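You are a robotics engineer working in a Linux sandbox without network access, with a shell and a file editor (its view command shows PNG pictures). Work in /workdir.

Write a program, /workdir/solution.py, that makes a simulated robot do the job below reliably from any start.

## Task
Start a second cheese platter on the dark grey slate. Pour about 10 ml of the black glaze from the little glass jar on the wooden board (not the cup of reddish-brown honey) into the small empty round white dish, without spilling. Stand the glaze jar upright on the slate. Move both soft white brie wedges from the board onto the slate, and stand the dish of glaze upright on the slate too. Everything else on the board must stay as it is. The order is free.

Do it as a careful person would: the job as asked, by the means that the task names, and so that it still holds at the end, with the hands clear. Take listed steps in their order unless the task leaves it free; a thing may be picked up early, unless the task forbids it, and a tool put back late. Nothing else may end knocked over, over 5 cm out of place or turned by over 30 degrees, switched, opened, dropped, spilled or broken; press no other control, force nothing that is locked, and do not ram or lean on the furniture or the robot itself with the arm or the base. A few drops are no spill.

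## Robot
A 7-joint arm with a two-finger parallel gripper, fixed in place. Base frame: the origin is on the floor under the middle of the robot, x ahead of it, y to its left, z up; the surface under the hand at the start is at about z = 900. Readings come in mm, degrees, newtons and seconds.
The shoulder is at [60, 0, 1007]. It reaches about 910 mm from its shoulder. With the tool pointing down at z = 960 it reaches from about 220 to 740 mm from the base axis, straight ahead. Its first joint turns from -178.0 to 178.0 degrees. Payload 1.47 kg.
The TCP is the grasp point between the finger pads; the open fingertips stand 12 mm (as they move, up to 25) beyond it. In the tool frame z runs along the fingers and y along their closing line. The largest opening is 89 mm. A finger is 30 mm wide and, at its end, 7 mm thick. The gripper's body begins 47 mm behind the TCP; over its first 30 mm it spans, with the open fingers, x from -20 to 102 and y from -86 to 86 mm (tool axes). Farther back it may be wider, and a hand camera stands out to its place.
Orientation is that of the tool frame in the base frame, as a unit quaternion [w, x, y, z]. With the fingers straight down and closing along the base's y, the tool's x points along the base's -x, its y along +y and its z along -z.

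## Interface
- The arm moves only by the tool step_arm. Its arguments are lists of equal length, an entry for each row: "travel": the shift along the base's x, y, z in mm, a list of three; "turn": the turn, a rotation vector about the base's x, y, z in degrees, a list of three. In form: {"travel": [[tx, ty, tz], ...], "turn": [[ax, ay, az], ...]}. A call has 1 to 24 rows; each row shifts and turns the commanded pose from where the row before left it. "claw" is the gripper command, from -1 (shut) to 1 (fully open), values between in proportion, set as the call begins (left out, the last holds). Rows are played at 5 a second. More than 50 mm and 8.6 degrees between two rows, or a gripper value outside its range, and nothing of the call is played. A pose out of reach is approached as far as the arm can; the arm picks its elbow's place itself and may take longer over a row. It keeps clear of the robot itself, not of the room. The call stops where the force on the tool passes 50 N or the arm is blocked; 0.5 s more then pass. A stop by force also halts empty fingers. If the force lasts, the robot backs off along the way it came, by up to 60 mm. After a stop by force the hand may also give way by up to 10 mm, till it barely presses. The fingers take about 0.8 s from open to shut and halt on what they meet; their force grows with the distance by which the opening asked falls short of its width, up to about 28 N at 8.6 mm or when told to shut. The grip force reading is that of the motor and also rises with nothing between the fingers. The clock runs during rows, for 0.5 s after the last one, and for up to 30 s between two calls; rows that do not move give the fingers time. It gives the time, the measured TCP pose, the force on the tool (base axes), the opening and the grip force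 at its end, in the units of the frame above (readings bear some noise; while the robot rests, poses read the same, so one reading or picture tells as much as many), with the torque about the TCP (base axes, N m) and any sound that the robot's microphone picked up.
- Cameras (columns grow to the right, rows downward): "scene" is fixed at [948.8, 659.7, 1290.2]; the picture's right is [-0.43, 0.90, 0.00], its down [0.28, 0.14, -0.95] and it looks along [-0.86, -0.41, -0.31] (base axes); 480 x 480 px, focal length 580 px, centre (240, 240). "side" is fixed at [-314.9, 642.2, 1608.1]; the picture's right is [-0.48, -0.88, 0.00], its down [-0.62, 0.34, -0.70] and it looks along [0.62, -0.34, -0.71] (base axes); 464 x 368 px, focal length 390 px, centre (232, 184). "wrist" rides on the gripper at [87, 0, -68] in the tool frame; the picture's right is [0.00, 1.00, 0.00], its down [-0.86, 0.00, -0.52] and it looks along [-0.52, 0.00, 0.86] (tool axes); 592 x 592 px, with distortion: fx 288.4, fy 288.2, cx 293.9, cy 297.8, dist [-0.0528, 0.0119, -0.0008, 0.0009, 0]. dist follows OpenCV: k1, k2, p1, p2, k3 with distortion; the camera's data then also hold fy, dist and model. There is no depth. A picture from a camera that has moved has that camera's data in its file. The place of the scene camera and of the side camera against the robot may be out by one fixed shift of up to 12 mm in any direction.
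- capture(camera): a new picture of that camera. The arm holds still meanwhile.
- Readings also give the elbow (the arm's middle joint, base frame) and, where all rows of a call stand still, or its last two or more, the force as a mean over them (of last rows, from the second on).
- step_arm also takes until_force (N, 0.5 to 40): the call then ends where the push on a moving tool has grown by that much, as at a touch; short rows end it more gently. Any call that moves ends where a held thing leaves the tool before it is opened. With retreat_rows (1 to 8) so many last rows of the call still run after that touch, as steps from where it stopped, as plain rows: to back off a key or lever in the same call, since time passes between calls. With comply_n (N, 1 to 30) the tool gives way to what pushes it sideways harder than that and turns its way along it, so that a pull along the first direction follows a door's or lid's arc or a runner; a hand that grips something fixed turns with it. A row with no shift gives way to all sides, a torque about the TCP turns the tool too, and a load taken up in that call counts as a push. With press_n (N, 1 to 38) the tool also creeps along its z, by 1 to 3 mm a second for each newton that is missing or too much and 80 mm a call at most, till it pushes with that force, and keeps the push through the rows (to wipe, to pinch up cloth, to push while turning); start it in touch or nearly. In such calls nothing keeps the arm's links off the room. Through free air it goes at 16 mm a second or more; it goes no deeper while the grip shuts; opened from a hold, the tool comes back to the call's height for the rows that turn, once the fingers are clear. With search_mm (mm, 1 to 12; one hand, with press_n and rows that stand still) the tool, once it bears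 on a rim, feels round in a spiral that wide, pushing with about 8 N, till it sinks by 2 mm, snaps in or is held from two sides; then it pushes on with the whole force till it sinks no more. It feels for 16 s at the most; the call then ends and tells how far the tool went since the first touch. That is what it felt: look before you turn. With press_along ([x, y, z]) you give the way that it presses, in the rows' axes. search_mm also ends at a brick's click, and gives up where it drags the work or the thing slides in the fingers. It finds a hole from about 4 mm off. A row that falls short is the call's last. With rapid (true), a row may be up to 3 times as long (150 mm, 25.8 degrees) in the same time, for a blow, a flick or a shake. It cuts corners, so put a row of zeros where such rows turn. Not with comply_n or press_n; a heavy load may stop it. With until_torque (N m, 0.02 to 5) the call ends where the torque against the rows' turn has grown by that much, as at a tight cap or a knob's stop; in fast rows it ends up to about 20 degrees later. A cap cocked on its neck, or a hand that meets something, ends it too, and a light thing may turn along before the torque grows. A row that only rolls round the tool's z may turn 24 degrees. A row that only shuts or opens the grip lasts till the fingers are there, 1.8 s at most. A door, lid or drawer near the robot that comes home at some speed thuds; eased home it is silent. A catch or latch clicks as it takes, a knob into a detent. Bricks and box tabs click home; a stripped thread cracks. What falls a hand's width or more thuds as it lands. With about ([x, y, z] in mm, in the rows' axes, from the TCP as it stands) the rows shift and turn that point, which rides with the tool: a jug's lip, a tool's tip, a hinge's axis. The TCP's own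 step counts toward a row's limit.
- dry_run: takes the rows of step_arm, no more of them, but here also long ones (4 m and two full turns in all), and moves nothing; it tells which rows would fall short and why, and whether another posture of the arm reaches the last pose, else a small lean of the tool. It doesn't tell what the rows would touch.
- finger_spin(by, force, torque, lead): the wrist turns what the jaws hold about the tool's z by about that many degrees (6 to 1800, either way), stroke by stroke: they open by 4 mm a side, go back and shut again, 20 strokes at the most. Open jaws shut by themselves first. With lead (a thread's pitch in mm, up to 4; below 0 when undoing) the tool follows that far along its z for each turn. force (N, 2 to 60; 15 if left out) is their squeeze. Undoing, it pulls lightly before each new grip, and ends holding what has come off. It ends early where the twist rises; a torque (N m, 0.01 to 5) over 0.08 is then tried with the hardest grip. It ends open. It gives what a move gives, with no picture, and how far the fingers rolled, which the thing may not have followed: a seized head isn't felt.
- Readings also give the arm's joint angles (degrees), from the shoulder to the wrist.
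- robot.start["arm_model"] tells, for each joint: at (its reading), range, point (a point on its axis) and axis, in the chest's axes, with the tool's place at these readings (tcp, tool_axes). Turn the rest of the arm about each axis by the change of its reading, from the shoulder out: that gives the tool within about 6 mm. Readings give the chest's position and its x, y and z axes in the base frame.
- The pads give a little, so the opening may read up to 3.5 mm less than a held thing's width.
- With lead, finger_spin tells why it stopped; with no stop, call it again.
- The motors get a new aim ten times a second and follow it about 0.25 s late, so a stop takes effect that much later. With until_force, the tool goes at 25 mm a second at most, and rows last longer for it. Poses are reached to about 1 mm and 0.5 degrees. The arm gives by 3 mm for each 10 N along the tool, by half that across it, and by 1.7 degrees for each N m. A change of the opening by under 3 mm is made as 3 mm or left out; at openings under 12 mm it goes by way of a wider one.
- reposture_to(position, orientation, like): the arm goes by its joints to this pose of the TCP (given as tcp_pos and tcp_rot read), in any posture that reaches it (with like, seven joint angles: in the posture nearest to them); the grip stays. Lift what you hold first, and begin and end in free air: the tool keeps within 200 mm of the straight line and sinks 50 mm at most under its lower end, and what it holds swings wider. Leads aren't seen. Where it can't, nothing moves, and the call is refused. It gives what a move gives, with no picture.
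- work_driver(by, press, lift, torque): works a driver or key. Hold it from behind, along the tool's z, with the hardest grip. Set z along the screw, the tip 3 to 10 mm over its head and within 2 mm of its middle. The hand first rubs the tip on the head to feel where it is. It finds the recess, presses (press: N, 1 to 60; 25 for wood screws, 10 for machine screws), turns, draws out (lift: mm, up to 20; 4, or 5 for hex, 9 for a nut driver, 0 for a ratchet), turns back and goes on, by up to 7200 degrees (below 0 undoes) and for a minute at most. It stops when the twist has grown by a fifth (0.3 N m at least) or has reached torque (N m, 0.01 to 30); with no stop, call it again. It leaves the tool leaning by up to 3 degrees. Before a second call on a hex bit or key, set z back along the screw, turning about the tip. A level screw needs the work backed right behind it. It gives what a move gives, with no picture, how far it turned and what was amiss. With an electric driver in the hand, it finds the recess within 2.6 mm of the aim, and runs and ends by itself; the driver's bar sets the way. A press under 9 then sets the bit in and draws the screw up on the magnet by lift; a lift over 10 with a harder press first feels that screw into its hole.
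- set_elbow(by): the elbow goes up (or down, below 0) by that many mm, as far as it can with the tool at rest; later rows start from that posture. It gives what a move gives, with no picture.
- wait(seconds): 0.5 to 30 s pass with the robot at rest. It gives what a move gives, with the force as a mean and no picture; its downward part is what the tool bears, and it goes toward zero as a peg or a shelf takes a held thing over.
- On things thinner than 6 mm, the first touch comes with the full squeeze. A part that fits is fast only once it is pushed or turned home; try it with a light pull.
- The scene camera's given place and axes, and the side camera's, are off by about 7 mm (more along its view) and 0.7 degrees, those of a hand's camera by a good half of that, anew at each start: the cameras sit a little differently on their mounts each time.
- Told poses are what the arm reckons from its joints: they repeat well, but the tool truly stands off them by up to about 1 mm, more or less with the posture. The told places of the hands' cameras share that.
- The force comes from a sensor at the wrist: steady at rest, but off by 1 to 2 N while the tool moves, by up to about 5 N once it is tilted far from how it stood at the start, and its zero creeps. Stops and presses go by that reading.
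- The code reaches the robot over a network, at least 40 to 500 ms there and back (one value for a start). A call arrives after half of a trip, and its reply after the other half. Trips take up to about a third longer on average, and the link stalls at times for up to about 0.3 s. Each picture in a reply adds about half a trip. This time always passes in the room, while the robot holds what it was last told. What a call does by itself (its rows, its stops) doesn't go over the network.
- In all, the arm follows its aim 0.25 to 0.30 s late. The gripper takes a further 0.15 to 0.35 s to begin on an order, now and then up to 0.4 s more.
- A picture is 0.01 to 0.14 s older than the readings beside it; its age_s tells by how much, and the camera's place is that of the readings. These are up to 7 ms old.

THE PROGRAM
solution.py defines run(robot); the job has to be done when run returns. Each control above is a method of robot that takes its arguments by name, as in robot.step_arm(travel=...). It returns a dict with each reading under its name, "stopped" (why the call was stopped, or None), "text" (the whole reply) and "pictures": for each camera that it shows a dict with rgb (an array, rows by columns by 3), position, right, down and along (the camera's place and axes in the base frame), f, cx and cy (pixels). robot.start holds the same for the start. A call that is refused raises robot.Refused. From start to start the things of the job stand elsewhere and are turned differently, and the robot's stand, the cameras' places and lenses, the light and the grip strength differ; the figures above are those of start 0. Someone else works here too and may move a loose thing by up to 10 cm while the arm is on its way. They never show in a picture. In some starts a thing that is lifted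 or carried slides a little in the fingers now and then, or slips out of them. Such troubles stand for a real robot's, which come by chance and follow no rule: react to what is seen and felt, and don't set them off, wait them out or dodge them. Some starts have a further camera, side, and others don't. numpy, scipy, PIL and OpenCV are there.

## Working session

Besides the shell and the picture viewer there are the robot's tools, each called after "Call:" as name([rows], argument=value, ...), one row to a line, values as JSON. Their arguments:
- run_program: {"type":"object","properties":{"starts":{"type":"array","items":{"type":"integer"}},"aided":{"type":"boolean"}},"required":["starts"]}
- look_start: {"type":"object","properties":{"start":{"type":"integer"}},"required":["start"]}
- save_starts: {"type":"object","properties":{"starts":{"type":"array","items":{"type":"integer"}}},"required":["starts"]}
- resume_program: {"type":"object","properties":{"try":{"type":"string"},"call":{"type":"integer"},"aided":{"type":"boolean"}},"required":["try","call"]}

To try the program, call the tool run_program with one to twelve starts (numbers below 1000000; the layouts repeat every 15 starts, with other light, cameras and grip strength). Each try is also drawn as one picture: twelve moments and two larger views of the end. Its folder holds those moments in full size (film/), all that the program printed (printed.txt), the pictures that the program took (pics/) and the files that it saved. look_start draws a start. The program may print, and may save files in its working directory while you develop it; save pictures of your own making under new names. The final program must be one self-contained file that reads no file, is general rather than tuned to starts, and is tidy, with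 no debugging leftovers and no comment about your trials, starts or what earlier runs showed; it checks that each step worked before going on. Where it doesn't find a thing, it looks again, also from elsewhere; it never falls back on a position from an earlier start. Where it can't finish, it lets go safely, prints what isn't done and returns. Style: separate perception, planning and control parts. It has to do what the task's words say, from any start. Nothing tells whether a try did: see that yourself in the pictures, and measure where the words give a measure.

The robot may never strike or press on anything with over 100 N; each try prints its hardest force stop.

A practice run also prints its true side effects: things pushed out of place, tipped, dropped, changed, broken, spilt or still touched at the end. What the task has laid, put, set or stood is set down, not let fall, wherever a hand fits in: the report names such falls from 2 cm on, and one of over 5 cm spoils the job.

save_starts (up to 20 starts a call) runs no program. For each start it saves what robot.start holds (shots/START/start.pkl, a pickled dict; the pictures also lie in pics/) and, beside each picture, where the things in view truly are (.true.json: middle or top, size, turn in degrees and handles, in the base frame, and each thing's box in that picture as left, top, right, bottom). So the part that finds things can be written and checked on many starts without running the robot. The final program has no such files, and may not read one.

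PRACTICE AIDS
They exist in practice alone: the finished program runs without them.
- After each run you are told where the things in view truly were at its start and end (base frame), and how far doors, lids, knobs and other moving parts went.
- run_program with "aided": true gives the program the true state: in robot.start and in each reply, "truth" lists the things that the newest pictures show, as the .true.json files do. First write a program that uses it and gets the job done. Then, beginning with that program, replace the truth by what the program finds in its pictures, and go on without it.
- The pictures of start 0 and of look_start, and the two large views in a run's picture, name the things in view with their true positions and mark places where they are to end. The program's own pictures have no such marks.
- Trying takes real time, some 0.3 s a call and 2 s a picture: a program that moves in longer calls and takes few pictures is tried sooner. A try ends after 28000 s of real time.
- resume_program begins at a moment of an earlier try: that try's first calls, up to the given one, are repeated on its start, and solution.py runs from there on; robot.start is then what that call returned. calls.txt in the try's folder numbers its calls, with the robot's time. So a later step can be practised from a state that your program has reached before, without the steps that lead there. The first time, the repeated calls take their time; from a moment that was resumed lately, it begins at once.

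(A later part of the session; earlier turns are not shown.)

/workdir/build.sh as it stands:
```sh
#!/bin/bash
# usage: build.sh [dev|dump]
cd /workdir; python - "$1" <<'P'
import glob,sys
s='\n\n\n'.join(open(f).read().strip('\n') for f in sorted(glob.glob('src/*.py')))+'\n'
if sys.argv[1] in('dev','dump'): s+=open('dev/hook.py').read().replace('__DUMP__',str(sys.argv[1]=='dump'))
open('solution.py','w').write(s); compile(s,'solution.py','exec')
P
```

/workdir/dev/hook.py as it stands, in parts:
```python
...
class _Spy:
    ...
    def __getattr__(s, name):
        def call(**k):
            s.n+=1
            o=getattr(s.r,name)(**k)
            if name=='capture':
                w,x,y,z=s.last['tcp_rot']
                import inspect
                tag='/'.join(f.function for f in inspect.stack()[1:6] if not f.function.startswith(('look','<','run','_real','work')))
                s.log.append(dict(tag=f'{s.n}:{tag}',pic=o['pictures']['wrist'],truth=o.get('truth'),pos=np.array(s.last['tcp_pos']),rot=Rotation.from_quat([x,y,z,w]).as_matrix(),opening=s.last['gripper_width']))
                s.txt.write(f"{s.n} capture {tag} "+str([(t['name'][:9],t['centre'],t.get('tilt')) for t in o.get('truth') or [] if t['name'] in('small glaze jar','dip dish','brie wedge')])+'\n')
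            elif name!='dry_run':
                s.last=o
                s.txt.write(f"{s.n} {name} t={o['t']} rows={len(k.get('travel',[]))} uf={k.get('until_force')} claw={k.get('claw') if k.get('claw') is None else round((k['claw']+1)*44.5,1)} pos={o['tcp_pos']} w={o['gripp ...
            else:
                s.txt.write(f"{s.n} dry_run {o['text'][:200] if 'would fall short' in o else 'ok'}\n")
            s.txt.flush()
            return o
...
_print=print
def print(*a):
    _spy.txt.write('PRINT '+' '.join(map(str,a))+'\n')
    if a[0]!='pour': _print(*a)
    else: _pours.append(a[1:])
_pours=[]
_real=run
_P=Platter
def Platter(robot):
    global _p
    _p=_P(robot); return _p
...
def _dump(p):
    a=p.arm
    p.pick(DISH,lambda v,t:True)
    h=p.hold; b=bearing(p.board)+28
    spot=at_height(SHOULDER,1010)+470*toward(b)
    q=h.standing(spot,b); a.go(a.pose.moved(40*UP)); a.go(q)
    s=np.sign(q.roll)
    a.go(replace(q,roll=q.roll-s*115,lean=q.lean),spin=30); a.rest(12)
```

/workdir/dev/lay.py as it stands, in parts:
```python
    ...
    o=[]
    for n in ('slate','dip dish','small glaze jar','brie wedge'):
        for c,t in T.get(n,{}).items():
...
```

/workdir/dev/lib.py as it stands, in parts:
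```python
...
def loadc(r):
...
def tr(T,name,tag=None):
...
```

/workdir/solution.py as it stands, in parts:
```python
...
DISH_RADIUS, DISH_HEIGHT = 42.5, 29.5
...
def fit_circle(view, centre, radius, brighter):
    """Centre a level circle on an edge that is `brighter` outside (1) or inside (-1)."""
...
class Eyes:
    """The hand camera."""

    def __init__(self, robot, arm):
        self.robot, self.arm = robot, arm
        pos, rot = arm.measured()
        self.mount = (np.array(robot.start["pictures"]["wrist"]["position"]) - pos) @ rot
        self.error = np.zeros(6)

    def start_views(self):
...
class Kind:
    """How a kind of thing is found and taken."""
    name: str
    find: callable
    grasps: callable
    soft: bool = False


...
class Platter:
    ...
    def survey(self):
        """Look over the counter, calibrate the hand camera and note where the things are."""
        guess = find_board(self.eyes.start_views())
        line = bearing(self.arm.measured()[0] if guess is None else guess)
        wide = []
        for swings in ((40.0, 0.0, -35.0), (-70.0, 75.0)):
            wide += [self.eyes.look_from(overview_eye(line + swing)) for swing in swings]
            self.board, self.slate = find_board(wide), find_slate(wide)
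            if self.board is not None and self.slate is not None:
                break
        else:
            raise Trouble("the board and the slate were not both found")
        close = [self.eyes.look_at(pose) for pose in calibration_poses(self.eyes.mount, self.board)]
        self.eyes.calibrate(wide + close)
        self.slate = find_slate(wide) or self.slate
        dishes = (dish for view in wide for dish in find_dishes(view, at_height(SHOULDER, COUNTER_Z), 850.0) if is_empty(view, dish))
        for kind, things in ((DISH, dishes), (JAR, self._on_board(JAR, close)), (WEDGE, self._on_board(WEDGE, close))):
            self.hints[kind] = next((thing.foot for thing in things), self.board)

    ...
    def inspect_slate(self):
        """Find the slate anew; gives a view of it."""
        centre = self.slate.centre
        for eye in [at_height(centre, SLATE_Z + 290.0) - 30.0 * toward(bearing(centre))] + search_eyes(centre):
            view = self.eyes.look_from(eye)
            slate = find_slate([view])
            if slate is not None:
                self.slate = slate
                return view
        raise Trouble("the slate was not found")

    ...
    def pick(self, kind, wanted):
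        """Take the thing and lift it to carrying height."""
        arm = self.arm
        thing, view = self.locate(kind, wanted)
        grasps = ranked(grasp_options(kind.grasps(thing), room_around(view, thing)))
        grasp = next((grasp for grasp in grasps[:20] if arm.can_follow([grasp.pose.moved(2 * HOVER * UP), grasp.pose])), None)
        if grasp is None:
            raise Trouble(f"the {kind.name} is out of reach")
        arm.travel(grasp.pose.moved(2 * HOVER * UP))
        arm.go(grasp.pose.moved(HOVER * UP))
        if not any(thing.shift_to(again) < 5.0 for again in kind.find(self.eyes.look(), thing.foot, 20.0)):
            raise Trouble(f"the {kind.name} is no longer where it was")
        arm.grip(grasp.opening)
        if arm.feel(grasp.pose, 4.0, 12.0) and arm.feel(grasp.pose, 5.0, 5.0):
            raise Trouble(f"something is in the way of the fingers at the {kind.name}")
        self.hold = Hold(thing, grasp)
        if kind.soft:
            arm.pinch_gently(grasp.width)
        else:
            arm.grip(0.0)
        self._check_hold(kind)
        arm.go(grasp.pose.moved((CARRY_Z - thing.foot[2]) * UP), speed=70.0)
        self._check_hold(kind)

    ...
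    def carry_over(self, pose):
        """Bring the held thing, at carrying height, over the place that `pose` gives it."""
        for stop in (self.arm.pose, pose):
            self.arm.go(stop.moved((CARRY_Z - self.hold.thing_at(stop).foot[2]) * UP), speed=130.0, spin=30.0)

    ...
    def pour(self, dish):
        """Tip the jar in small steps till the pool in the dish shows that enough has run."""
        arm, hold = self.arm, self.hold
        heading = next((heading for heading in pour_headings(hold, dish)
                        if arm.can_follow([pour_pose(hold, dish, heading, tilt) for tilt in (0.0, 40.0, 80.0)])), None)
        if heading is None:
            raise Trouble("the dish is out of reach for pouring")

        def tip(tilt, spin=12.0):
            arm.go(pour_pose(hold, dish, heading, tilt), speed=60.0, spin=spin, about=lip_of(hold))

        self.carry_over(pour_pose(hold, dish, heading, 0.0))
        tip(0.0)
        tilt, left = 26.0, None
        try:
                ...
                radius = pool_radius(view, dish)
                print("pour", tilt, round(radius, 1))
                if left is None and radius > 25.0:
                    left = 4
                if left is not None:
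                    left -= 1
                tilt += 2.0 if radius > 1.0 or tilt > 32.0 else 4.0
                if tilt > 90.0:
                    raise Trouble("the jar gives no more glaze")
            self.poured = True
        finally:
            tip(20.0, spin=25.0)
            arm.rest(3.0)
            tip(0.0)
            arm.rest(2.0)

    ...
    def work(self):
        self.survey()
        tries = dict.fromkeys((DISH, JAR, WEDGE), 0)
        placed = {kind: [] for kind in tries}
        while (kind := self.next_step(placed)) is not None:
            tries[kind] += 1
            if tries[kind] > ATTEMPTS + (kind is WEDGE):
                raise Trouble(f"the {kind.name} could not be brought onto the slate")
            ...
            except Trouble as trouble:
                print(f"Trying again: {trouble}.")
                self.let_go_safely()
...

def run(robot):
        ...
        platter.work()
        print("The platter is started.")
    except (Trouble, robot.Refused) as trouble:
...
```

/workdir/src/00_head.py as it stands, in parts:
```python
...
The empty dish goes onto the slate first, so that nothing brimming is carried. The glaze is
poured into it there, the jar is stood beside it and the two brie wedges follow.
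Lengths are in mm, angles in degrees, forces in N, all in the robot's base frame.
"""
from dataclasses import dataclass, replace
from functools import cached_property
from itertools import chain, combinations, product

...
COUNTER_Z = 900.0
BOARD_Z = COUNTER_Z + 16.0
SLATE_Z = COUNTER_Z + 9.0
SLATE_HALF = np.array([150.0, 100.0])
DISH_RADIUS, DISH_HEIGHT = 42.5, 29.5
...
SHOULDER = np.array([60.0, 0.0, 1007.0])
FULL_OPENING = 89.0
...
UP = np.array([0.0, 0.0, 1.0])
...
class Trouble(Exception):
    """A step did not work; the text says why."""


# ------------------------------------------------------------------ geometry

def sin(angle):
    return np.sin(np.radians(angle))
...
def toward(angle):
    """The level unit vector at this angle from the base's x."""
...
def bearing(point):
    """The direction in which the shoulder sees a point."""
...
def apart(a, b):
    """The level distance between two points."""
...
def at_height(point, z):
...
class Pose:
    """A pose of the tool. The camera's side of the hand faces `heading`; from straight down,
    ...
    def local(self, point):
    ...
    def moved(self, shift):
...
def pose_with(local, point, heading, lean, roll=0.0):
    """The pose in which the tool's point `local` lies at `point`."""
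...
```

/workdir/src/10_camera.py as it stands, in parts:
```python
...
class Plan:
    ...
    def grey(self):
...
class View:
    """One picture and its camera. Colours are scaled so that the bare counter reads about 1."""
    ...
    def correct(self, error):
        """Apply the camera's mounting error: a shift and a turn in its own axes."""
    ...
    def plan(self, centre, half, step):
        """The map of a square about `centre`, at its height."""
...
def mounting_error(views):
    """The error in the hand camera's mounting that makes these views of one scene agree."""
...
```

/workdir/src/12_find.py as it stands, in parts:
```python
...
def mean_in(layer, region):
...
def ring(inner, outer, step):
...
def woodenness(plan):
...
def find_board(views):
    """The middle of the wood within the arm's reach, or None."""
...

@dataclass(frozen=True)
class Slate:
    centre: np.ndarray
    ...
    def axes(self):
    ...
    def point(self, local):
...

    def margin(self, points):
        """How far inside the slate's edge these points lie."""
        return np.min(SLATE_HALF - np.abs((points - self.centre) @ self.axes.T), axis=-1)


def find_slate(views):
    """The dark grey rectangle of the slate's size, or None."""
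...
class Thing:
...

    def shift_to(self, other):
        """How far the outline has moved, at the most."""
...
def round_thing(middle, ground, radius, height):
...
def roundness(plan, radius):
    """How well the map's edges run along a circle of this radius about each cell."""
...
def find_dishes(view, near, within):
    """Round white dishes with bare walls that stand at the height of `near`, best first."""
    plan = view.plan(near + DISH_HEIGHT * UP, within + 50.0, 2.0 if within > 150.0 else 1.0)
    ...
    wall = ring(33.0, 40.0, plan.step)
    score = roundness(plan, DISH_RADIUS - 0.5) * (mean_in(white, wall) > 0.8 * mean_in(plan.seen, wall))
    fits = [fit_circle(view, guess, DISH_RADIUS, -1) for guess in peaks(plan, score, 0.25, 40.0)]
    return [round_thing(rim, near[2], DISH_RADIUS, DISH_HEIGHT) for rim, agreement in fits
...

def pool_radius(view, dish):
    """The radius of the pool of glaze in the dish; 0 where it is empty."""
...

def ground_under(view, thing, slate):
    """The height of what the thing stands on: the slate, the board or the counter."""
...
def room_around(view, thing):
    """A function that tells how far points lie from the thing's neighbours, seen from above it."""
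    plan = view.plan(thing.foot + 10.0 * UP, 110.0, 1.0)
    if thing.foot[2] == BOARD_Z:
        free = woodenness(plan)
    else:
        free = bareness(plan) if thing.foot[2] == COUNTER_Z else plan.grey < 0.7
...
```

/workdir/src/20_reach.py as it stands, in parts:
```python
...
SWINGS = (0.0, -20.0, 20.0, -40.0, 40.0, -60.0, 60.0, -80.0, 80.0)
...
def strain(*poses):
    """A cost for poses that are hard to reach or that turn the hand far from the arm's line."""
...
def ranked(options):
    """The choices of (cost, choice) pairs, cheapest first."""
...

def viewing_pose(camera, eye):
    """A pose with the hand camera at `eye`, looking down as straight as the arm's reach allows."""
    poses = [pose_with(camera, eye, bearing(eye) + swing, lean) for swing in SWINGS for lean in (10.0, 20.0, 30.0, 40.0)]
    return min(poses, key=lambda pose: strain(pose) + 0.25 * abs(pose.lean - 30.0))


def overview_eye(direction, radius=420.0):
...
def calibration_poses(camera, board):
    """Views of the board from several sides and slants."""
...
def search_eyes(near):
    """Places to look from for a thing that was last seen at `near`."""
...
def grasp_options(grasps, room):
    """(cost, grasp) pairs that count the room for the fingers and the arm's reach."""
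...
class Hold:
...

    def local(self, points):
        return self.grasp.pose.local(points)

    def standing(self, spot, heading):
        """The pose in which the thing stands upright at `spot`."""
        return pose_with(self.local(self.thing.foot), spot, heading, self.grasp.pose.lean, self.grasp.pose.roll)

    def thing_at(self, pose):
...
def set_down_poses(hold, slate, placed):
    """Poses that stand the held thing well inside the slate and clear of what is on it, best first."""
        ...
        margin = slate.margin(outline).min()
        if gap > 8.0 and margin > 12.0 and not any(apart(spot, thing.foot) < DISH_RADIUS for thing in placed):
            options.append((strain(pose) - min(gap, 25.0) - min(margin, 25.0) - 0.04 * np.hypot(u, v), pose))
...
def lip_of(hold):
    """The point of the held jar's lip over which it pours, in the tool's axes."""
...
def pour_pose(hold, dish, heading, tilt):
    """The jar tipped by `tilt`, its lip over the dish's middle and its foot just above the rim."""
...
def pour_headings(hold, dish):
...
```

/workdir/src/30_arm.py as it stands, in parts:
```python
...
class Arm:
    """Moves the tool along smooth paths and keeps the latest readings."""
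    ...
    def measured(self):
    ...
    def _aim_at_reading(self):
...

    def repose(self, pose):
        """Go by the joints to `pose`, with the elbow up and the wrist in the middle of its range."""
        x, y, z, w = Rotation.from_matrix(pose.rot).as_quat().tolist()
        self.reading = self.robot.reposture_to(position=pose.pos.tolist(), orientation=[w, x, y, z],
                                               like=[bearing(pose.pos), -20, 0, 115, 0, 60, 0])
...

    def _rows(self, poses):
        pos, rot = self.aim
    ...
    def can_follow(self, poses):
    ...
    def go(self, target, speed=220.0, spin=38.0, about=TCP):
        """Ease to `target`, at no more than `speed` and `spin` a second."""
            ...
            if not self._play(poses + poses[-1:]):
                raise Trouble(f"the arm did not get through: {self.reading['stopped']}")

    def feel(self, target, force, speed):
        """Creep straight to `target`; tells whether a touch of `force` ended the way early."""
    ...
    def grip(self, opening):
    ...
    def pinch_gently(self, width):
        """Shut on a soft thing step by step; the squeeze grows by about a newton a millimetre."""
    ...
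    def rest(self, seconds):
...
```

View /workdir/tmp/a.png

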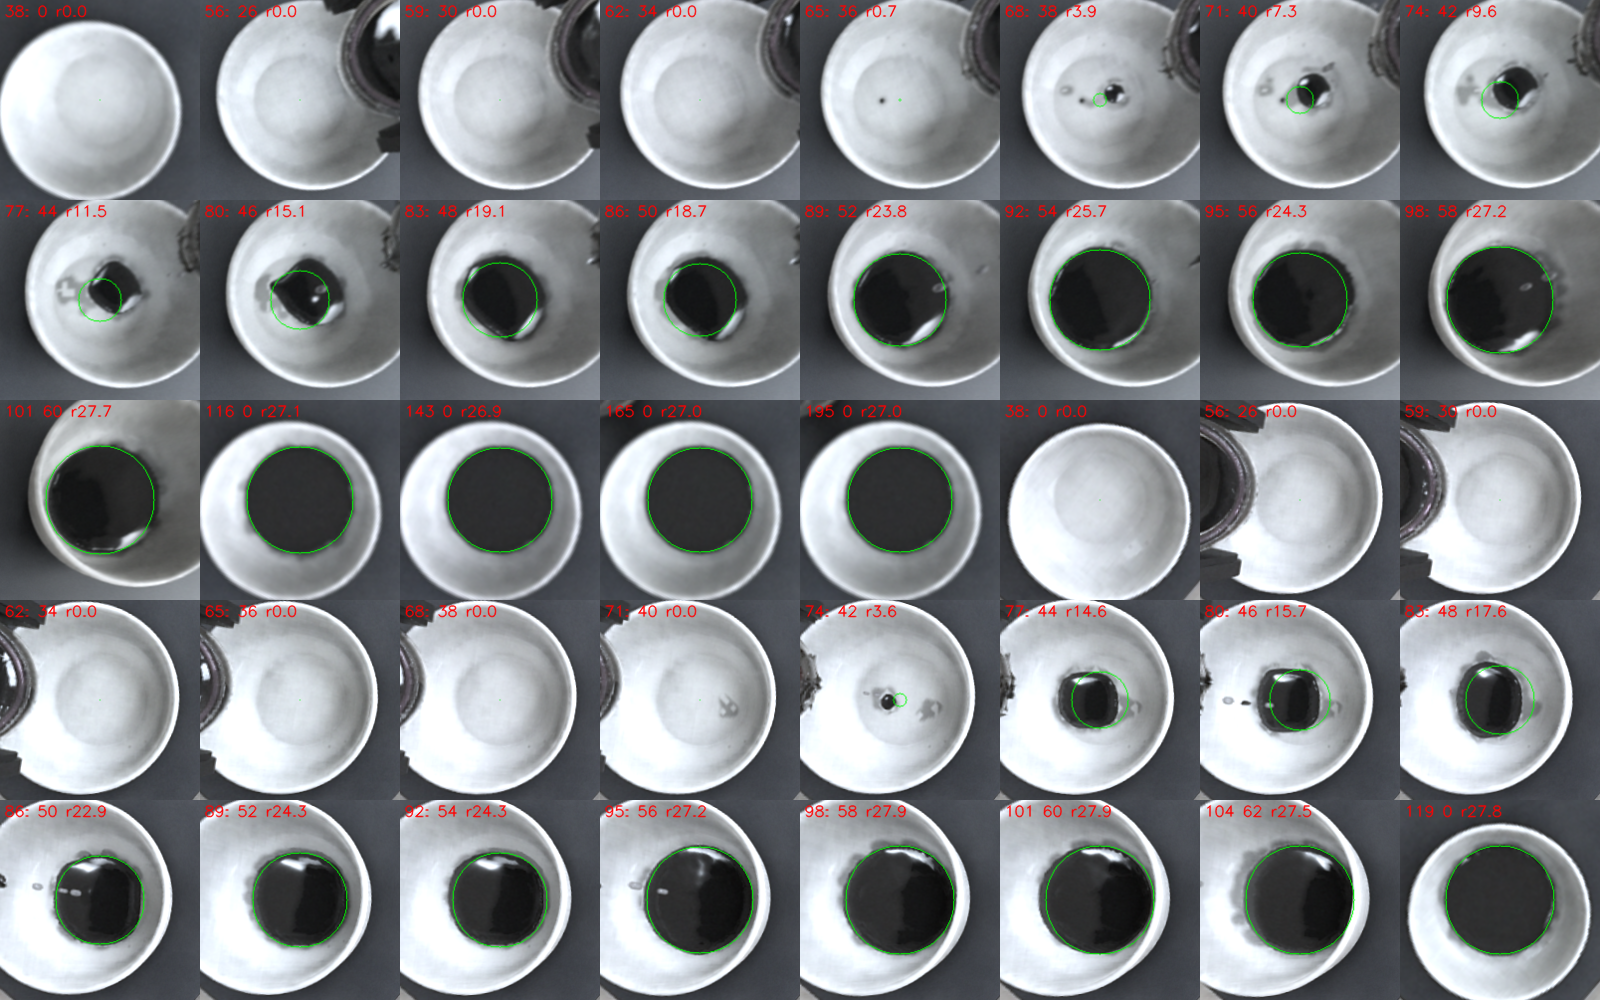

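```bash
cd /workdir/dev && cat > t14.py <<'E'
from lib import *
for r in sys.argv[1:]:
    d,V,T=loadc(r); o=[]
    for k,v in V.items():
        t=tr(T,'dip dish',k)
        if not t or t[0]['centre'][2]<920 or 'pour' in k: continue
        D=find_dishes(v,at_height(t[0]['centre'],909),20)
        if D:
            x=pool_radius(v,D[0])
            if x>20: o.append(f"{k[:8]} d{apart(v.pos,D[0].foot):.0f}/{v.pos[2]-919:.0f} {x:.1f}")
    print(r[-11:],' | '.join(o))
E
python t14.py ../runs/016_start{31,33,35,41} ../runs/013_start30
```

```text
016_start31 119:insp d97/283 27.8
016_start33 116:insp d104/282 27.1 | 143:insp d104/281 26.9 | 145:loca d169/192 27.0 | 165:insp d105/281 27.0 | 195:insp d104/282 27.0
016_start35 117:insp d100/275 27.7 | 144:insp d100/276 27.5 | 174:insp d100/276 27.5
016_start41 115:insp d104/282 25.8 | 142:insp d105/282 25.7 | 168:insp d105/282 25.8
013_start30 135:insp d103/273 26.3 | 137:loca d162/185 26.3 | 140:_sea d162/275 26.2 | 142:loca d160/185 26.2 | 144:loca d161/185 26.3 | 149:pick d148/167 26.3 | 166:insp d103/273 26.3 | 196:insp d102/273 26.3 | 198:loca d162/186 26.3 | 203:pick d149/167 26.3 | 220:insp d103/273 26.2 | 248:insp d103/273 26.3
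```

```bash
cd /workdir && python - <<'E'
import re
def sub(f,a,b):
    s=open(f).read(); assert s.count(a)==1,(f,a,s.count(a)); open(f,'w').write(s.replace(a,b))
f='src/12_find.py'
sub(f,'''    """Round white dishes with bare walls that stand at the height of `near`, best first."""''','''    """Round white dishes with no food in them that stand at the height of `near`, best first."""''')
sub(f,'''    score = roundness(plan, DISH_RADIUS - 0.5) * (mean_in(white, wall) > 0.8 * mean_in(plan.seen, wall))
''','''    food = mean_in((plan.saturation > 0.35) & plan.seen, ring(0.0, 36.0, plan.step))
    score = roundness(plan, DISH_RADIUS - 0.5) * (mean_in(white, wall) > 0.8 * mean_in(plan.seen, wall)) * (food < 0.15)
''')
s=open(f).read()
s=re.sub(r'def is_empty\(view, dish\):.*?\n\n\ndef ','def ',s,count=1,flags=re.S); open(f,'w').write(s)
sub(f,'''    if thing.foot[2] == BOARD_Z:
        free = woodenness(plan)
''','''    if thing.foot[2] == BOARD_Z:
        free = bare_board(plan)
''')
sub(f,'''def ground_under(''','''def bare_board(plan):
    """Wood of the board's own hue, which nuts and yellow cheese are not."""
    red, green, blue = np.moveaxis(ndimage.gaussian_filter(plan.rgb, (1, 1, 0)), -1, 0)
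    hue = (green - blue) / (np.abs(red - blue) + 0.02)
    wood = woodenness(plan) & plan.seen
    return wood & (np.abs(hue - np.median(hue[wood])) < 0.15) & (plan.grey > 0.4 * np.median(plan.grey[wood]))


def ground_under(''')

f='src/20_reach.py'
sub(f,'''def viewing_pose(camera, eye):
    """A pose with the hand camera at `eye`, looking down as straight as the arm's reach allows."""
    poses = [pose_with(camera, eye, bearing(eye) + swing, lean) for swing in SWINGS for lean in (10.0, 20.0, 30.0, 40.0)]
    return min(poses, key=lambda pose: strain(pose) + 0.25 * abs(pose.lean - 30.0))
''','''def above(pose, z):
    """The pose lifted to at least `z`, and drawn in or out as far as the arm's reach asks."""
    lifted = pose.moved(max(0.0, z - pose.pos[2]) * UP)
    line = toward(bearing(pose.pos))
    return ranked((strain(lifted.moved(shift * line)) + 0.2 * abs(shift), lifted.moved(shift * line)) for shift in range(-100, 101, 20))[0]


def viewing_poses(camera, eye):
    """Poses with the hand camera at `eye`; the first looks down as straight as the arm's reach allows."""
    poses = [pose_with(camera, eye, bearing(eye) + swing, lean) for swing in SWINGS for lean in (10.0, 20.0, 30.0, 40.0)]
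    return ranked((strain(pose) + 0.25 * abs(pose.lean - 30.0), pose) for pose in poses)
''')

f='src/30_arm.py'
s=open(f).read()
a=s.index('    def repose(self'); b=s.index('    def _rows(self')
s=s[:a]+'''    def _repose(self, pose):
        """Go by the joints to `pose`, with the elbow up and the wrist in the middle of its range;
        tells whether the arm found a way."""
        x, y, z, w = Rotation.from_matrix(pose.rot).as_quat().tolist()
        try:
            self.reading = self.robot.reposture_to(position=pose.pos.tolist(), orientation=[w, x, y, z],
                                                   like=[bearing(pose.pos), -20, 0, 115, 0, 60, 0])
        except self.robot.Refused:
            return False
        self.pose = pose
        self._aim_at_reading()
        return True

    def rise(self, z=CLEAR_Z):
        if self.pose is not None and self.pose.pos[2] < z - 1.0:
            self.go(replace(self.pose, pos=at_height(self.pose.pos, z)))

    def travel(self, target):
        """Take the empty hand to `target`, over everything on the counter."""
        self.rise()
        if self.pose is None or apart(self.pose.pos, target.pos) > 120.0 or abs(self.pose.heading - target.heading) > 45.0:
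            if self.pose is not None and self.pose.pos[2] < self.FREE_Z - 1.0:
                self.go(above(self.pose, self.FREE_Z))
            over = above(target, self.FREE_Z)
            midway = Pose(overview_eye(bearing(target.pos)) - 150.0 * UP, bearing(target.pos), 20.0)
            if not self._repose(over):
                if not self._repose(midway) and self.pose is None:
                    raise Trouble("the arm found no way from its first posture")
                self.go(over)
        self.go(target)

'''+s[b:]
open(f,'w').write(s)
E
cat > src/40_task.py <<'E'
class Eyes:
    """The hand camera."""

    def __init__(self, robot, arm):
        self.robot, self.arm = robot, arm
        pos, rot = arm.measured()
        self.mount = (np.array(robot.start["pictures"]["wrist"]["position"]) - pos) @ rot
        self.error = np.zeros(6)

    def start_views(self):
        hand = (*self.arm.measured(), self.arm.opening)
        return [View(picture, hand if name == "wrist" else None) for name, picture in self.robot.start["pictures"].items()]

    def look(self):
        view = View(self.robot.capture(camera="wrist")["pictures"]["wrist"], (*self.arm.measured(), self.arm.opening))
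        view.correct(self.error)
        return view

    def look_at(self, pose):
        """A picture from `pose`, or from as near to it as the arm gets, with the fingers out of the way."""
        with suppress(OutOfReach):
            self.arm.travel(pose)
        if self.arm.opening < FULL_OPENING - 5.0:
            self.arm.grip(FULL_OPENING)
        return self.look()

    def look_from(self, eye):
        return self.look_at(viewing_poses(self.mount, eye)[0])

    def calibrate(self, views):
        self.error = mounting_error(views)


# ------------------------------------------------------------------ the job

@dataclass(frozen=True)
class Kind:
    """How a kind of thing is found and taken."""
    name: str
    find: Callable
    grasps: Callable
    soft: bool = False


DISH = Kind("dish", find_dishes, dish_grasps)
JAR = Kind("glaze jar", find_jars, jar_grasps)
WEDGE = Kind("brie wedge", find_wedges, wedge_grasps, soft=True)


@dataclass(eq=False)
class Item:
    """One of the four things to be moved."""
    kind: Kind
    place: np.ndarray = None  # where it was last seen or let go
    tries: int = 0
    on_slate: Thing = None  # as it stands there, once that has been seen


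ATTEMPTS = 5
CARRY_Z = BOARD_Z + 54.0
LOOK_Z = BOARD_Z + 195.0
HOVER = 45.0

FIRST_TILT, LAST_TILT = 18.0, 90.0
STEEPEST_VIEW = 66.0  # beyond this tilt the dish's wall hides the pool from the camera
FLOOR_COVERED, POOL_ENOUGH, POOL_AMPLE = 25.0, 26.0, 29.5  # radii of the pool at about 7, 8 and 13 ml
TILT_AFTER_COVERED = 5.0  # each degree gives some 0.55 ml


class Platter:
    def __init__(self, robot):
        self.arm = Arm(robot)
        self.eyes = Eyes(robot, self.arm)
        self.items = self.dish, self.jar, *self.wedges = Item(DISH), Item(JAR), Item(WEDGE), Item(WEDGE)
        self.slate = None
        self.hold = None
        self.final_tilt = None
        self.poured = False

    # -- looking

    def survey(self):
        """Look over the counter, calibrate the hand camera and note where the things are."""
        guess = find_board(self.eyes.start_views())
        line = bearing(self.arm.measured()[0] if guess is None else guess)
        wide = []
        for swings in ((40.0, 0.0, -35.0), (-70.0, 75.0)):
            wide += [self.eyes.look_from(overview_eye(line + swing)) for swing in swings]
            board, self.slate = find_board(wide), find_slate(wide)
            if board is not None and self.slate is not None:
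                break
        else:
            raise Trouble("the board and the slate were not both found")
        close = [self.eyes.look_at(pose) for pose in calibration_poses(self.eyes.mount, board)]
        self.eyes.calibrate(wide + close)
        self.slate = find_slate(wide) or self.slate
        for items, views, near, within in (([self.dish], wide, at_height(SHOULDER, COUNTER_Z), 850.0),
                                           ([self.jar], close[::-1], board, 300.0), (self.wedges, close[::-1], board, 300.0)):
            places = self._easiest_first(items[0].kind, views, near, within, len(items))
            for item, place in zip(items, chain(places, repeat(places[0] if places else board))):
                item.place = place

    @staticmethod
    def _easiest_first(kind, views, near, within, count):
        """The places of up to `count` things of a kind, from the first view that shows most."""
        options = []
        for view in views:
            things = kind.find(view, near, within)[:count]
            if len(things) > len(options):
                options = [(grasp_effort(kind.grasps(thing), room_around(view, thing)), thing.foot) for thing in things]
            if len(options) == count:
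                break
        return ranked(options)

    def inspect_slate(self):
        """Find the slate anew; gives a view of it."""
        centre = self.slate.centre
        for eye in [at_height(centre, SLATE_Z + 290.0) - 30.0 * toward(bearing(centre))] + search_eyes(centre):
            view = self.eyes.look_from(eye)
            slate = find_slate([view])
            if slate is not None:
                self.slate = slate
                return view
        raise Trouble("the slate was not found")

    def neighbours(self, item):
        return [other.on_slate for other in self.items if other is not item and other.on_slate]

    def sightings(self, item, view, near, within):
        """What may be the item in this view, leaving out the other things that stand on the slate."""
        return [thing for thing in item.kind.find(view, near, within)
                if not any(other.covers(thing.foot) for other in self.neighbours(item))]

    def locate(self, item):
        """Find the item, wherever it has got to, and measure it from straight above."""
        for hint in chain([item.place], self._search(item)):
            for _ in range(3):
                view = self.eyes.look_from(at_height(hint, LOOK_Z))
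                things = self.sightings(item, view, hint, 140.0)
                if not things:
                    break
                thing = min(things, key=lambda thing: apart(thing.foot, hint))
                hint = at_height(thing.foot, ground_under(view, thing, self.slate))
                if apart(hint, view.pos) < 15.0 and hint[2] == thing.foot[2]:
                    item.place = hint
                    return thing, view
        raise Trouble(f"the {item.kind.name} was not found")

    def _search(self, item):
        for eye in search_eyes(item.place):
            view = self.eyes.look_from(eye)
            things = [thing for ground in (BOARD_Z, COUNTER_Z) for thing in self.sightings(item, view, at_height(eye, ground), 400.0)
                      if 200.0 < apart(thing.foot, SHOULDER) < 850.0]
            yield from ranked((apart(thing.foot, item.place), thing.foot) for thing in things)[:3]

    def take_stock(self):
        """See which of the things that were set down on the slate stand on it now."""
        before = self.slate
        view = self.inspect_slate()
        for item in self.items:
            if before.margin(item.place) > 0:
                item.place = self.slate.point(before.local(item.place))
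                things = self.sightings(item, view, item.place, 20.0)
                item.on_slate = None
                with suppress(Trouble):
                    thing = things[0] if things else self.locate(item)[0]
                    if self.slate.margin(thing.outline).min() > 3.0:
                        item.on_slate, item.place = thing, thing.foot

    # -- handling

    def pick(self, item):
        """Take the item and lift it to carrying height."""
        arm, kind = self.arm, item.kind
        thing, view = self.locate(item)
        grasps = ranked(grasp_options(kind.grasps(thing), room_around(view, thing)))
        grasp = next((grasp for grasp in grasps[:30] if arm.can_follow([grasp.pose.moved(2 * HOVER * UP), grasp.pose])), None)
        if grasp is None:
            raise Trouble(f"the {kind.name} is out of reach")
        arm.travel(grasp.pose.moved(2 * HOVER * UP))
        arm.go(grasp.pose.moved(HOVER * UP))
        if not any(thing.shift_to(again) < 5.0 for again in kind.find(self.eyes.look(), thing.foot, 20.0)):
            raise Trouble(f"the {kind.name} is no longer where it was")
        arm.grip(grasp.opening)
        if arm.feel(grasp.pose, 4.0, 12.0) and arm.feel(grasp.pose, 5.0, 5.0):
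            raise Trouble(f"something is in the way of the fingers at the {kind.name}")
        self.hold, item.on_slate = Hold(thing, grasp), None
        if kind.soft:
            arm.pinch_gently(grasp.width)
        else:
            arm.grip(0.0)
        self.check_hold()
        arm.go(grasp.pose.moved((CARRY_Z - thing.foot[2]) * UP), speed=70.0)
        self.check_hold()

    def holding(self):
        return self.hold is not None and self.arm.squeeze > 1.0 and self.arm.opening > max(2.5, 0.6 * self.hold.grasp.width)

    def check_hold(self):
        if not self.holding():
            raise Trouble("the fingers have lost their hold")

    def carry_over(self, pose):
        """Bring the held thing, at carrying height, over the place that `pose` gives it."""
        for stop in (self.arm.pose, pose):
            self.arm.go(stop.moved((CARRY_Z - self.hold.thing_at(stop).foot[2]) * UP), speed=130.0, spin=30.0)
        self.check_hold()

    def set_down(self, pose):
        """Lower the held thing to `pose`, or till it is borne, let go and lift the hand clear."""
        arm = self.arm
        if arm.feel(pose.moved(14.0 * UP), 4.5, 20.0) and arm.feel(pose.moved(14.0 * UP), 5.0, 5.0):
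            raise Trouble("something is in the way under the hand")
        for force in (3.0, 4.5):
            if not arm.feel(pose.moved(-1.5 * UP), force, 5.0) or arm.pose.pos[2] < pose.pos[2] + 2.5:
                break
        self.release()

    def release(self):
        self.arm.grip(self.hold.grasp.opening)
        self.hold = None
        self.arm.go(self.arm.pose.moved(HOVER * UP), speed=60.0)

    def stand_on_slate(self, item):
        poses = set_down_poses(self.hold, self.slate, self.neighbours(item))
        pose = next((pose for pose in poses[:30] if self.arm.can_follow([pose.moved(60.0 * UP), pose])), None)
        if pose is None:
            raise Trouble(f"there is no free place on the slate for the {item.kind.name}")
        self.carry_over(pose)
        self.eyes.look()
        place = self.hold.thing_at(pose).foot
        self.set_down(pose)
        item.place = place

    def let_go_safely(self):
        """Put whatever is held back where it came from, else down where it is, and lift the hand clear."""
        with suppress(Trouble):
            if self.holding():
                self.carry_over(self.hold.grasp.pose)
                self.set_down(self.hold.grasp.pose)
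        with suppress(Trouble):
            if self.holding():
                foot = self.hold.thing_at(self.arm.pose).foot
                self.arm.feel(self.arm.pose.moved((COUNTER_Z - foot[2]) * UP), 4.0, 8.0)
            if self.hold is not None:
                self.release()
            self.arm.rise()

    # -- pouring

    def pour(self, dish):
        """Tip the jar in small steps till the pool in the dish shows that enough has run."""
        arm, hold = self.arm, self.hold
        heading = next((heading for heading in pour_headings(hold, dish)
                        if arm.can_follow([pour_pose(hold, dish, heading, tilt) for tilt in (0.0, 40.0, 80.0)])), None)
        if heading is None:
            raise Trouble("the dish is out of reach for pouring")

        def tip(tilt, spin=12.0):
            arm.go(pour_pose(hold, dish, heading, tilt), speed=60.0, spin=spin, about=lip_of(hold))

        self.carry_over(pour_pose(hold, dish, heading, 0.0))
        tip(0.0)
        tilt = FIRST_TILT
        try:
            while not self.poured:
                tip(tilt)
                arm.rest(3.5)
                self.check_hold()
                if tilt > STEEPEST_VIEW:
                    tip(STEEPEST_VIEW - 10.0)
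                view = self.eyes.look()
                dishes = find_dishes(view, dish.foot, 6.0)
                if not dishes:
                    raise Trouble("the dish is no longer under the jar")
                dish = dishes[0]
                tilt = self.next_tilt(tilt, pool_radius(view, dish))
        finally:
            if self.holding():
                for tilt, spin, drip in ((20.0, 25.0, 3.0), (0.0, 12.0, 2.0)):
                    tip(tilt, spin)
                    arm.rest(drip)

    def next_tilt(self, tilt, pool):
        """Judge the amount by the pool. Once it covers the dish's floor it hardly widens any more,
        so the rest is measured out by the jar's tilt."""
        if self.final_tilt is None and pool > FLOOR_COVERED:
            self.final_tilt = tilt + TILT_AFTER_COVERED
        left = np.inf if self.final_tilt is None else self.final_tilt - tilt
        self.poured = pool > POOL_AMPLE or (left <= 0 and pool > POOL_ENOUGH) or left <= -4.0
        if tilt >= LAST_TILT and not self.poured:
            raise Trouble("the jar gives no more glaze")
        step = 2.0 if pool > 1.0 or tilt > 32.0 else 4.0
        return tilt + (min(step, left) if left > 0 else step)

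    # -- the steps

    def is_due(self, item):
        return item.on_slate is None or (item is self.jar and not self.poured)

    def bring(self, item):
        pouring = item is self.jar and not self.poured and self.dish.on_slate is not None
        self.pick(item)
        if pouring:
            self.pour(self.dish.on_slate)
        self.stand_on_slate(item)

    def work(self):
        self.survey()
        while item := next((item for item in self.items if self.is_due(item) and item.tries < ATTEMPTS), None):
            item.tries += 1
            try:
                self.bring(item)
            except Trouble as trouble:
                print(f"Trying again: {trouble}.")
                self.let_go_safely()
            self.take_stock()

    def left_undone(self):
        return ([] if self.poured else ["the glaze is not poured"]) + [
            f"a {item.kind.name} is not on the slate" for item in self.items if item.on_slate is None]


def run(robot):
    platter = Platter(robot)
    try:
        platter.work()
    except (Trouble, robot.Refused) as trouble:
        print(f"Stopped: {trouble}.")
        platter.let_go_safely()
    undone = platter.left_undone()
    print(f"Not done: {'; '.join(undone)}." if undone else "The platter is started.")
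E
python - <<'E'
def sub(f,a,b):
    s=open(f).read(); assert s.count(a)==1,(f,a,s.count(a)); open(f,'w').write(s.replace(a,b))
f='/workdir/src/00_head.py'
sub(f,'from dataclasses import','from collections.abc import Callable\nfrom contextlib import suppress\nfrom dataclasses import')
sub(f,'chain, combinations, product','chain, combinations, product, repeat')
sub(f,'''    """A step did not work; the text says why."""
''','''    """A step did not work; the text says why."""


class OutOfReach(Trouble):
    """The arm fell short of a pose without meeting anything."""
''')
f='/workdir/src/12_find.py'
sub(f,'''    def margin(self, points):
        """How far inside the slate's edge these points lie."""
        return np.min(SLATE_HALF - np.abs((points - self.centre) @ self.axes.T), axis=-1)
''','''    def local(self, points):
        return (points - self.centre) @ self.axes.T

    def margin(self, points):
        """How far inside the slate's edge these points lie."""
        return np.min(SLATE_HALF - np.abs(self.local(points)), axis=-1)
''')
sub(f,'''    def shift_to(self, other):''','''    def covers(self, point):
        return cv2.pointPolygonTest(self.outline[:, :2].astype(np.float32), (float(point[0]), float(point[1])), False) > 0

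    def shift_to(self, other):''')
f='/workdir/src/20_reach.py'
sub(f,'''@dataclass(frozen=True)
class Hold:''','''def grasp_effort(grasps, room):
    return min(cost for cost, _ in grasp_options(grasps, room))


@dataclass(frozen=True)
class Hold:''')
sub(f,'not any(apart(spot, thing.foot) < DISH_RADIUS for thing in placed)','not any(thing.covers(spot) for thing in placed)')
f='/workdir/src/30_arm.py'
sub(f,'''                raise Trouble(f"the arm did not get through: {self.reading['stopped']}")''','''                if self.reading["stopped"] is None:
                    raise OutOfReach("the arm does not reach that far")
                raise Trouble(f"the arm {self.reading['stopped']}")''')
E
grep -h "stop=[^N]" runs/*/trace.txt | sed 's/.*stop=//' | cut -c1-110 | sed 's/[0-9]\+/N/g' | sort | uniq -c; grep -rh -i "short" runs/*/printed.txt | cut -c1-300 | head -5
```

```text
     19 stopped in row N: the force on the tool changed by as much as was asked; the commanded pose now lies on the r
{'stopped': None, 'text': 'would fall short: row 1 (row 1: the arm is stretched; short by 598.0 mm and 0.0 degrees; no clear posture reaches the last pose from here)', 'would fall short': 'row 1 (row 1: the arm is stretched; short by 598.0 mm and 0.0 degrees; no clear posture reaches the last pose f
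```

```bash
cd /workdir && python - <<'E'
def sub(f,a,b):
    s=open(f).read(); assert s.count(a)==1,(f,a,s.count(a)); open(f,'w').write(s.replace(a,b))
f='/workdir/src/40_task.py'
sub(f,'''    def is_due(self, item):
        return item.on_slate is None or (item is self.jar and not self.poured)

    def bring(self, item):
        pouring = item is self.jar and not self.poured and self.dish.on_slate is not None
        self.pick(item)
        if pouring:
''','''    def is_to_pour(self, item):
        return item is self.jar and not self.poured and self.dish.on_slate is not None

    def is_due(self, item):
        return item.tries < ATTEMPTS and (item.on_slate is None or self.is_to_pour(item))

    def bring(self, item):
        self.pick(item)
        if self.is_to_pour(item):
''')
sub(f,'next((item for item in self.items if self.is_due(item) and item.tries < ATTEMPTS), None)','next(filter(self.is_due, self.items), None)')
f='/workdir/dev/hook.py'
sub(f,'''    if a[0]!='pour': _print(*a)
    else: _pours.append(a[1:])
''','''    _print(*a)
_nt=Platter.next_tilt
def _next(self,tilt,pool):
    _pours.append((tilt,round(pool,1))); _spy.txt.write(f'PRINT pour {tilt} {pool:.1f}\\n'); return _nt(self,tilt,pool)
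Platter.next_tilt=_next
''')
sub(f,'p.pick(DISH,lambda v,t:True)','p.pick(p.dish)')
sub(f,'b=bearing(p.board)+28','b=bearing(p.slate.centre); b=max(b+50,_board[0]+28)')
sub(f,'_pours=[]','''_pours=[]
_board=[0]; _cp=calibration_poses
def calibration_poses(c,b):
    _board[0]=bearing(b); return _cp(c,b)''')
sub(f,"            o=getattr(s.r,name)(**k)\n","""            try: o=getattr(s.r,name)(**k)
            except s.Refused as e:
                s.txt.write(f'{s.n} REFUSED {name} {e} {k}\\n'); _print('refused',name,str(e)[:40]); raise
""")
E
sed -i 's/b=bearing(p.slate.centre); b=max(b+50,_board\[0\]+28)/b=_board[0]+28/' dev/hook.py
cd dev; cat > t15.py <<'E'
from lib import *
for r in sys.argv[1:]:
    d,V,T=loadc(r); o=[]
    for k,v in V.items():
        if 'pour' not in k: continue
        t=tr(T,'dip dish',k); c=at_height(t[0]['centre'],909)
        D=find_dishes(v,c,6.0)
        if D:
            a=fit_circle(v,D[0].foot+DISH_HEIGHT*UP,DISH_RADIUS,-1)[1]; p=v.plan(D[0].foot+DISH_HEIGHT*UP,56,1.)
            o.append(f"{apart(D[0].foot,c):.1f}/{a:.2f}/{roundness(p,42).max():.2f}")
        else: o.append('--')
    print(r[-11:],' '.join(o))
E
python t15.py ../runs/016_start{31,33,35,41} ../runs/013_start30; sed -i 's/.*is_empty.*//' t11.py; python t13.py | cut -c1-100
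cd ..; ./build.sh; cat >> solution.py <<'E'
def run(robot):
    a=Arm(robot); 
    a._repose(Pose(np.array([600,100,1100.]),10,15))
    try: a.go(Pose(np.array([950,100,1100.]),10,15))
    except Trouble as t: print(repr(t))
    print(a.reading['text'][:500],a.pose)
    a.go(Pose(np.array([400,100,1100.]),10,15))
    try: a.go(Pose(np.array([100,30,1100.]),10,35))
    except Trouble as t: print(repr(t))
    print(a.reading['text'][:500],a.pose)
E
```

```text
016_start31 2.3/0.60/0.49 2.1/0.60/0.52 2.1/0.61/0.55 2.3/0.64/0.55 2.6/0.68/0.59 2.2/0.71/0.60 2.2/0.72/0.59 2.3/0.72/0.61 2.3/0.71/0.59 2.3/0.78/0.64 2.2/0.74/0.65 2.1/0.67/0.68 2.1/0.65/0.71 2.3/0.65/0.72 2.1/0.68/0.74 2.0/0.67/0.78 1.9/0.79/0.82
016_start33 1.5/0.54/0.45 1.5/0.54/0.44 1.6/0.60/0.51 1.5/0.61/0.56 1.4/0.60/0.52 1.8/0.64/0.56 1.4/0.64/0.54 1.6/0.67/0.59 1.6/0.68/0.59 1.3/0.64/0.60 1.4/0.58/0.59 1.4/0.60/0.62 1.5/0.57/0.63 1.6/0.64/0.67 1.6/0.68/0.70 1.6/0.81/0.78
016_start35 -- 1.0/0.56/0.52 0.9/0.60/0.52 1.0/0.62/0.55 1.3/0.65/0.56 0.9/0.64/0.54 1.0/0.65/0.54 1.0/0.68/0.57 0.8/0.69/0.56 0.6/0.71/0.58 0.5/0.71/0.57 0.5/0.65/0.59 0.6/0.67/0.63 0.6/0.65/0.67 0.5/0.69/0.71 0.8/0.78/0.74
016_start41 -- 0.4/0.62/0.52 0.7/0.64/0.54 0.6/0.65/0.59 0.5/0.64/0.56 0.6/0.69/0.59 1.0/0.71/0.60 0.5/0.74/0.61 0.7/0.76/0.63 0.6/0.82/0.67 0.6/0.69/0.67 0.7/0.74/0.70 0.7/0.69/0.74 0.7/0.68/0.75 0.8/0.71/0.81 1.0/0.82/0.86
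013_start30 0.8/0.60/0.51 0.9/0.57/0.51 1.0/0.61/0.51 0.9/0.61/0.53 0.9/0.65/0.60 0.8/0.69/0.60 0.8/0.69/0.63 1.2/0.72/0.61 1.0/0.72/0.63 0.8/0.76/0.65 1.2/0.78/0.65 0.9/0.79/0.69 0.9/0.78/0.71 0.9/0.78/0.72 1.1/0.74/0.74
016_start31 4 [0.59 0.98 0.06] [0.77 1.12 0.07] bad []
016_start33 4 [0.62 1.03 0.06] [0.71 1.15 0.07] bad []
016_start35 3 [0.64 1.04 0.05] [0.74 1.05 0.06] bad []
016_start41 4 [0.65 0.97 0.06] [0.75 1.15 0.07] bad []
016_start43 20 [0.58 0.95 0.07] [0.81 1.13 0.09] bad []
013_start30 7 [0.62 1.01 0.07] [0.77 1.15 0.11] bad []
012_start15 3 [0.64 0.99 0.07] [0.78 1.1  0.09] bad []
012_start16 3 [0.65 0.99 0.06] [0.81 1.11 0.08] bad []
012_start17 2 [0.67 1.07 0.09] [0.72 1.09 0.1 ] bad []
012_start22 4 [0.66 1.02 0.06] [0.83 1.08 0.08] bad []
012_start25 3 [0.66 0.97 0.09] [0.8  1.1  0.09] bad []
012_start26 3 [0.61 0.97 0.07] [0.76 1.07 0.08] bad []
012_start28 6 [0.62 0.98 0.06] [0.79 1.1  0.07] bad []
012_start29 3 [0.61 1.   0.06] [0.79 1.06 0.07] bad []
```

Call:
run_program(starts=[43], aided=true)

```text
start 43: the program ran to its end; ended at 13 s after 4 calls; force stops 0; side effects: none; picture: runs/017_start43/film.png
truly, at the start (base frame, mm): small glaze jar middle [671.0, 47.0, 935.0], turned -90.0 degrees; dip dish middle [534.0, 53.0, 915.0], turned 116.0 degrees; slate top [370.0, -254.0, 909.0], turned -65.0 degrees; brie wedge middle [682.0, -56.0, 926.0]; brie wedge middle [706.0, -15.0, 926.0]
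truly, at the end (base frame, mm): small glaze jar middle [671.0, 47.0, 935.0], turned -90.0 degrees; dip dish middle [534.0, 53.0, 915.0], turned 116.0 degrees; slate top [370.0, -254.0, 909.0], turned -65.0 degrees; brie wedge middle [682.0, -56.0, 926.0]; brie wedge middle [706.0, -15.0, 926.0]; slate middle [370.0, -254.0, 904.0], turned -65.0 degrees
OutOfReach('the arm does not reach that far')
t: 6.1
tcp_pos: [757.6, 106.9, 1099.9]
tcp_rot: [-0.012, 0.988, 0.086, 0.129]
ft_force: [-0.1, -0.5, -0.2]
wrist_torque: [0.11, -0.04, -0.01]
gripper_width: 88.8
grasp_force: 0.0
joint angles: [11.3, 50.2, -11.1, 25.0, 9.8, 90.3, -3.3]
elbow: [315.0, 41.0, 1155.2]
out of reach, approached as far as the arm can: row 7 (row 7: the arm is stretched; short by 39.0 mm and 0.0 degrees)
joints allow a turn about the tool's z of: [180.0, -170.0]
chest position: [-0.0, -0.1, 1006.9]
chest axes: [[1.0, 0. Pose(pos=array([ 757.6,  106.9, 1099.9]), heading=np.float64(10.0), lean=np.float64(15.0), roll=np.float64(0.0))
t: 12.9
tcp_pos: [99.8, 30.1, 1099.8]
tcp_rot: [-0.027, 0.95, 0.082, 0.299]
ft_force: [0.4, -0.8, -0.8]
wrist_torque: [0.17, -0.04, 0.03]
gripper_width: 88.8
grasp_force: 0.1
joint angles: [35.1, -111.4, 11.6, 149.0, -2.7, 110.5, 22.4]
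elbow: [-185.1, -159.1, 948.1]
joints allow a turn about the tool's z of: [70.0, -80.0]
chest position: [-0.0, -0.1, 1006.9]
chest axes: [[1.0, 0.0, 0.0], [0.0, 1.0, 0.0], [0.0, 0.0, 1.0]] Pose(pos=array([ 100.,   30., 1100.]), heading=np.float64(10.0), lean=np.float64(35.0), roll=np.float64(0.0))
```

```bash
cd /workdir && python - <<'E'
def sub(f,a,b):
    s=open(f).read(); assert s.count(a)==1,(f,a,s.count(a)); open(f,'w').write(s.replace(a,b))
f='/workdir/src/12_find.py'
sub(f,'''def pool_radius(''','''def follow_dish(view, dish):
    """The dish measured anew, even where the jar hides half of it; None where it has gone."""
    rim, agreement = fit_circle(view, dish.foot + DISH_HEIGHT * UP, DISH_RADIUS, -1)
    return round_thing(rim, dish.foot[2], DISH_RADIUS, DISH_HEIGHT) if agreement > 0.3 and apart(rim, dish.foot) < 6.0 else None


def pool_radius(''')
f='/workdir/src/40_task.py'
sub(f,'''                dishes = find_dishes(view, dish.foot, 6.0)
                if not dishes:
                    raise Trouble("the dish is no longer under the jar")
                dish = dishes[0]
''','''                dish_now = follow_dish(view, dish)
                if dish_now is None:
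                    raise Trouble("the dish is no longer under the jar")
                dish = dish_now
''')
E
cd dev; cat > t15.py <<'E'
from lib import *
rng=np.random.default_rng(0)
for r in sys.argv[1:]:
    d,V,T=loadc(r); o=[]; fp=0;n=0
    for k,v in V.items():
        if 'pour' not in k: continue
        t=tr(T,'dip dish',k); c=at_height(t[0]['centre'],909)
        o.append(f"{fit_circle(v,c+DISH_HEIGHT*UP,DISH_RADIUS,-1)[1]:.2f}")
        for i in range(10):
            n+=1; fp+=follow_dish(v,round_thing(c+rng.uniform(12,100)*toward(rng.uniform(0,360)),909,42.5,29.5)) is not None
    print(r[-11:],' '.join(o),'false',fp,n)
E
python t15.py ../runs/016_start{31,33,35,41} ../runs/013_start30; cd ..; ./build.sh dump
```

```text
016_start31 0.60 0.61 0.61 0.64 0.67 0.71 0.72 0.74 0.72 0.76 0.71 0.67 0.65 0.67 0.67 0.71 0.81 false 0 170
016_start33 0.56 0.56 0.60 0.61 0.61 0.61 0.62 0.67 0.68 0.64 0.64 0.58 0.57 0.61 0.67 0.81 false 0 160
016_start35 0.54 0.56 0.60 0.62 0.65 0.64 0.65 0.69 0.69 0.71 0.69 0.65 0.65 0.67 0.69 0.79 false 0 160
016_start41 0.60 0.62 0.64 0.65 0.65 0.69 0.71 0.74 0.75 0.82 0.68 0.71 0.71 0.69 0.72 0.82 false 0 160
013_start30 0.60 0.57 0.60 0.61 0.65 0.69 0.69 0.72 0.71 0.76 0.78 0.79 0.78 0.81 0.74 false 0 150
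```

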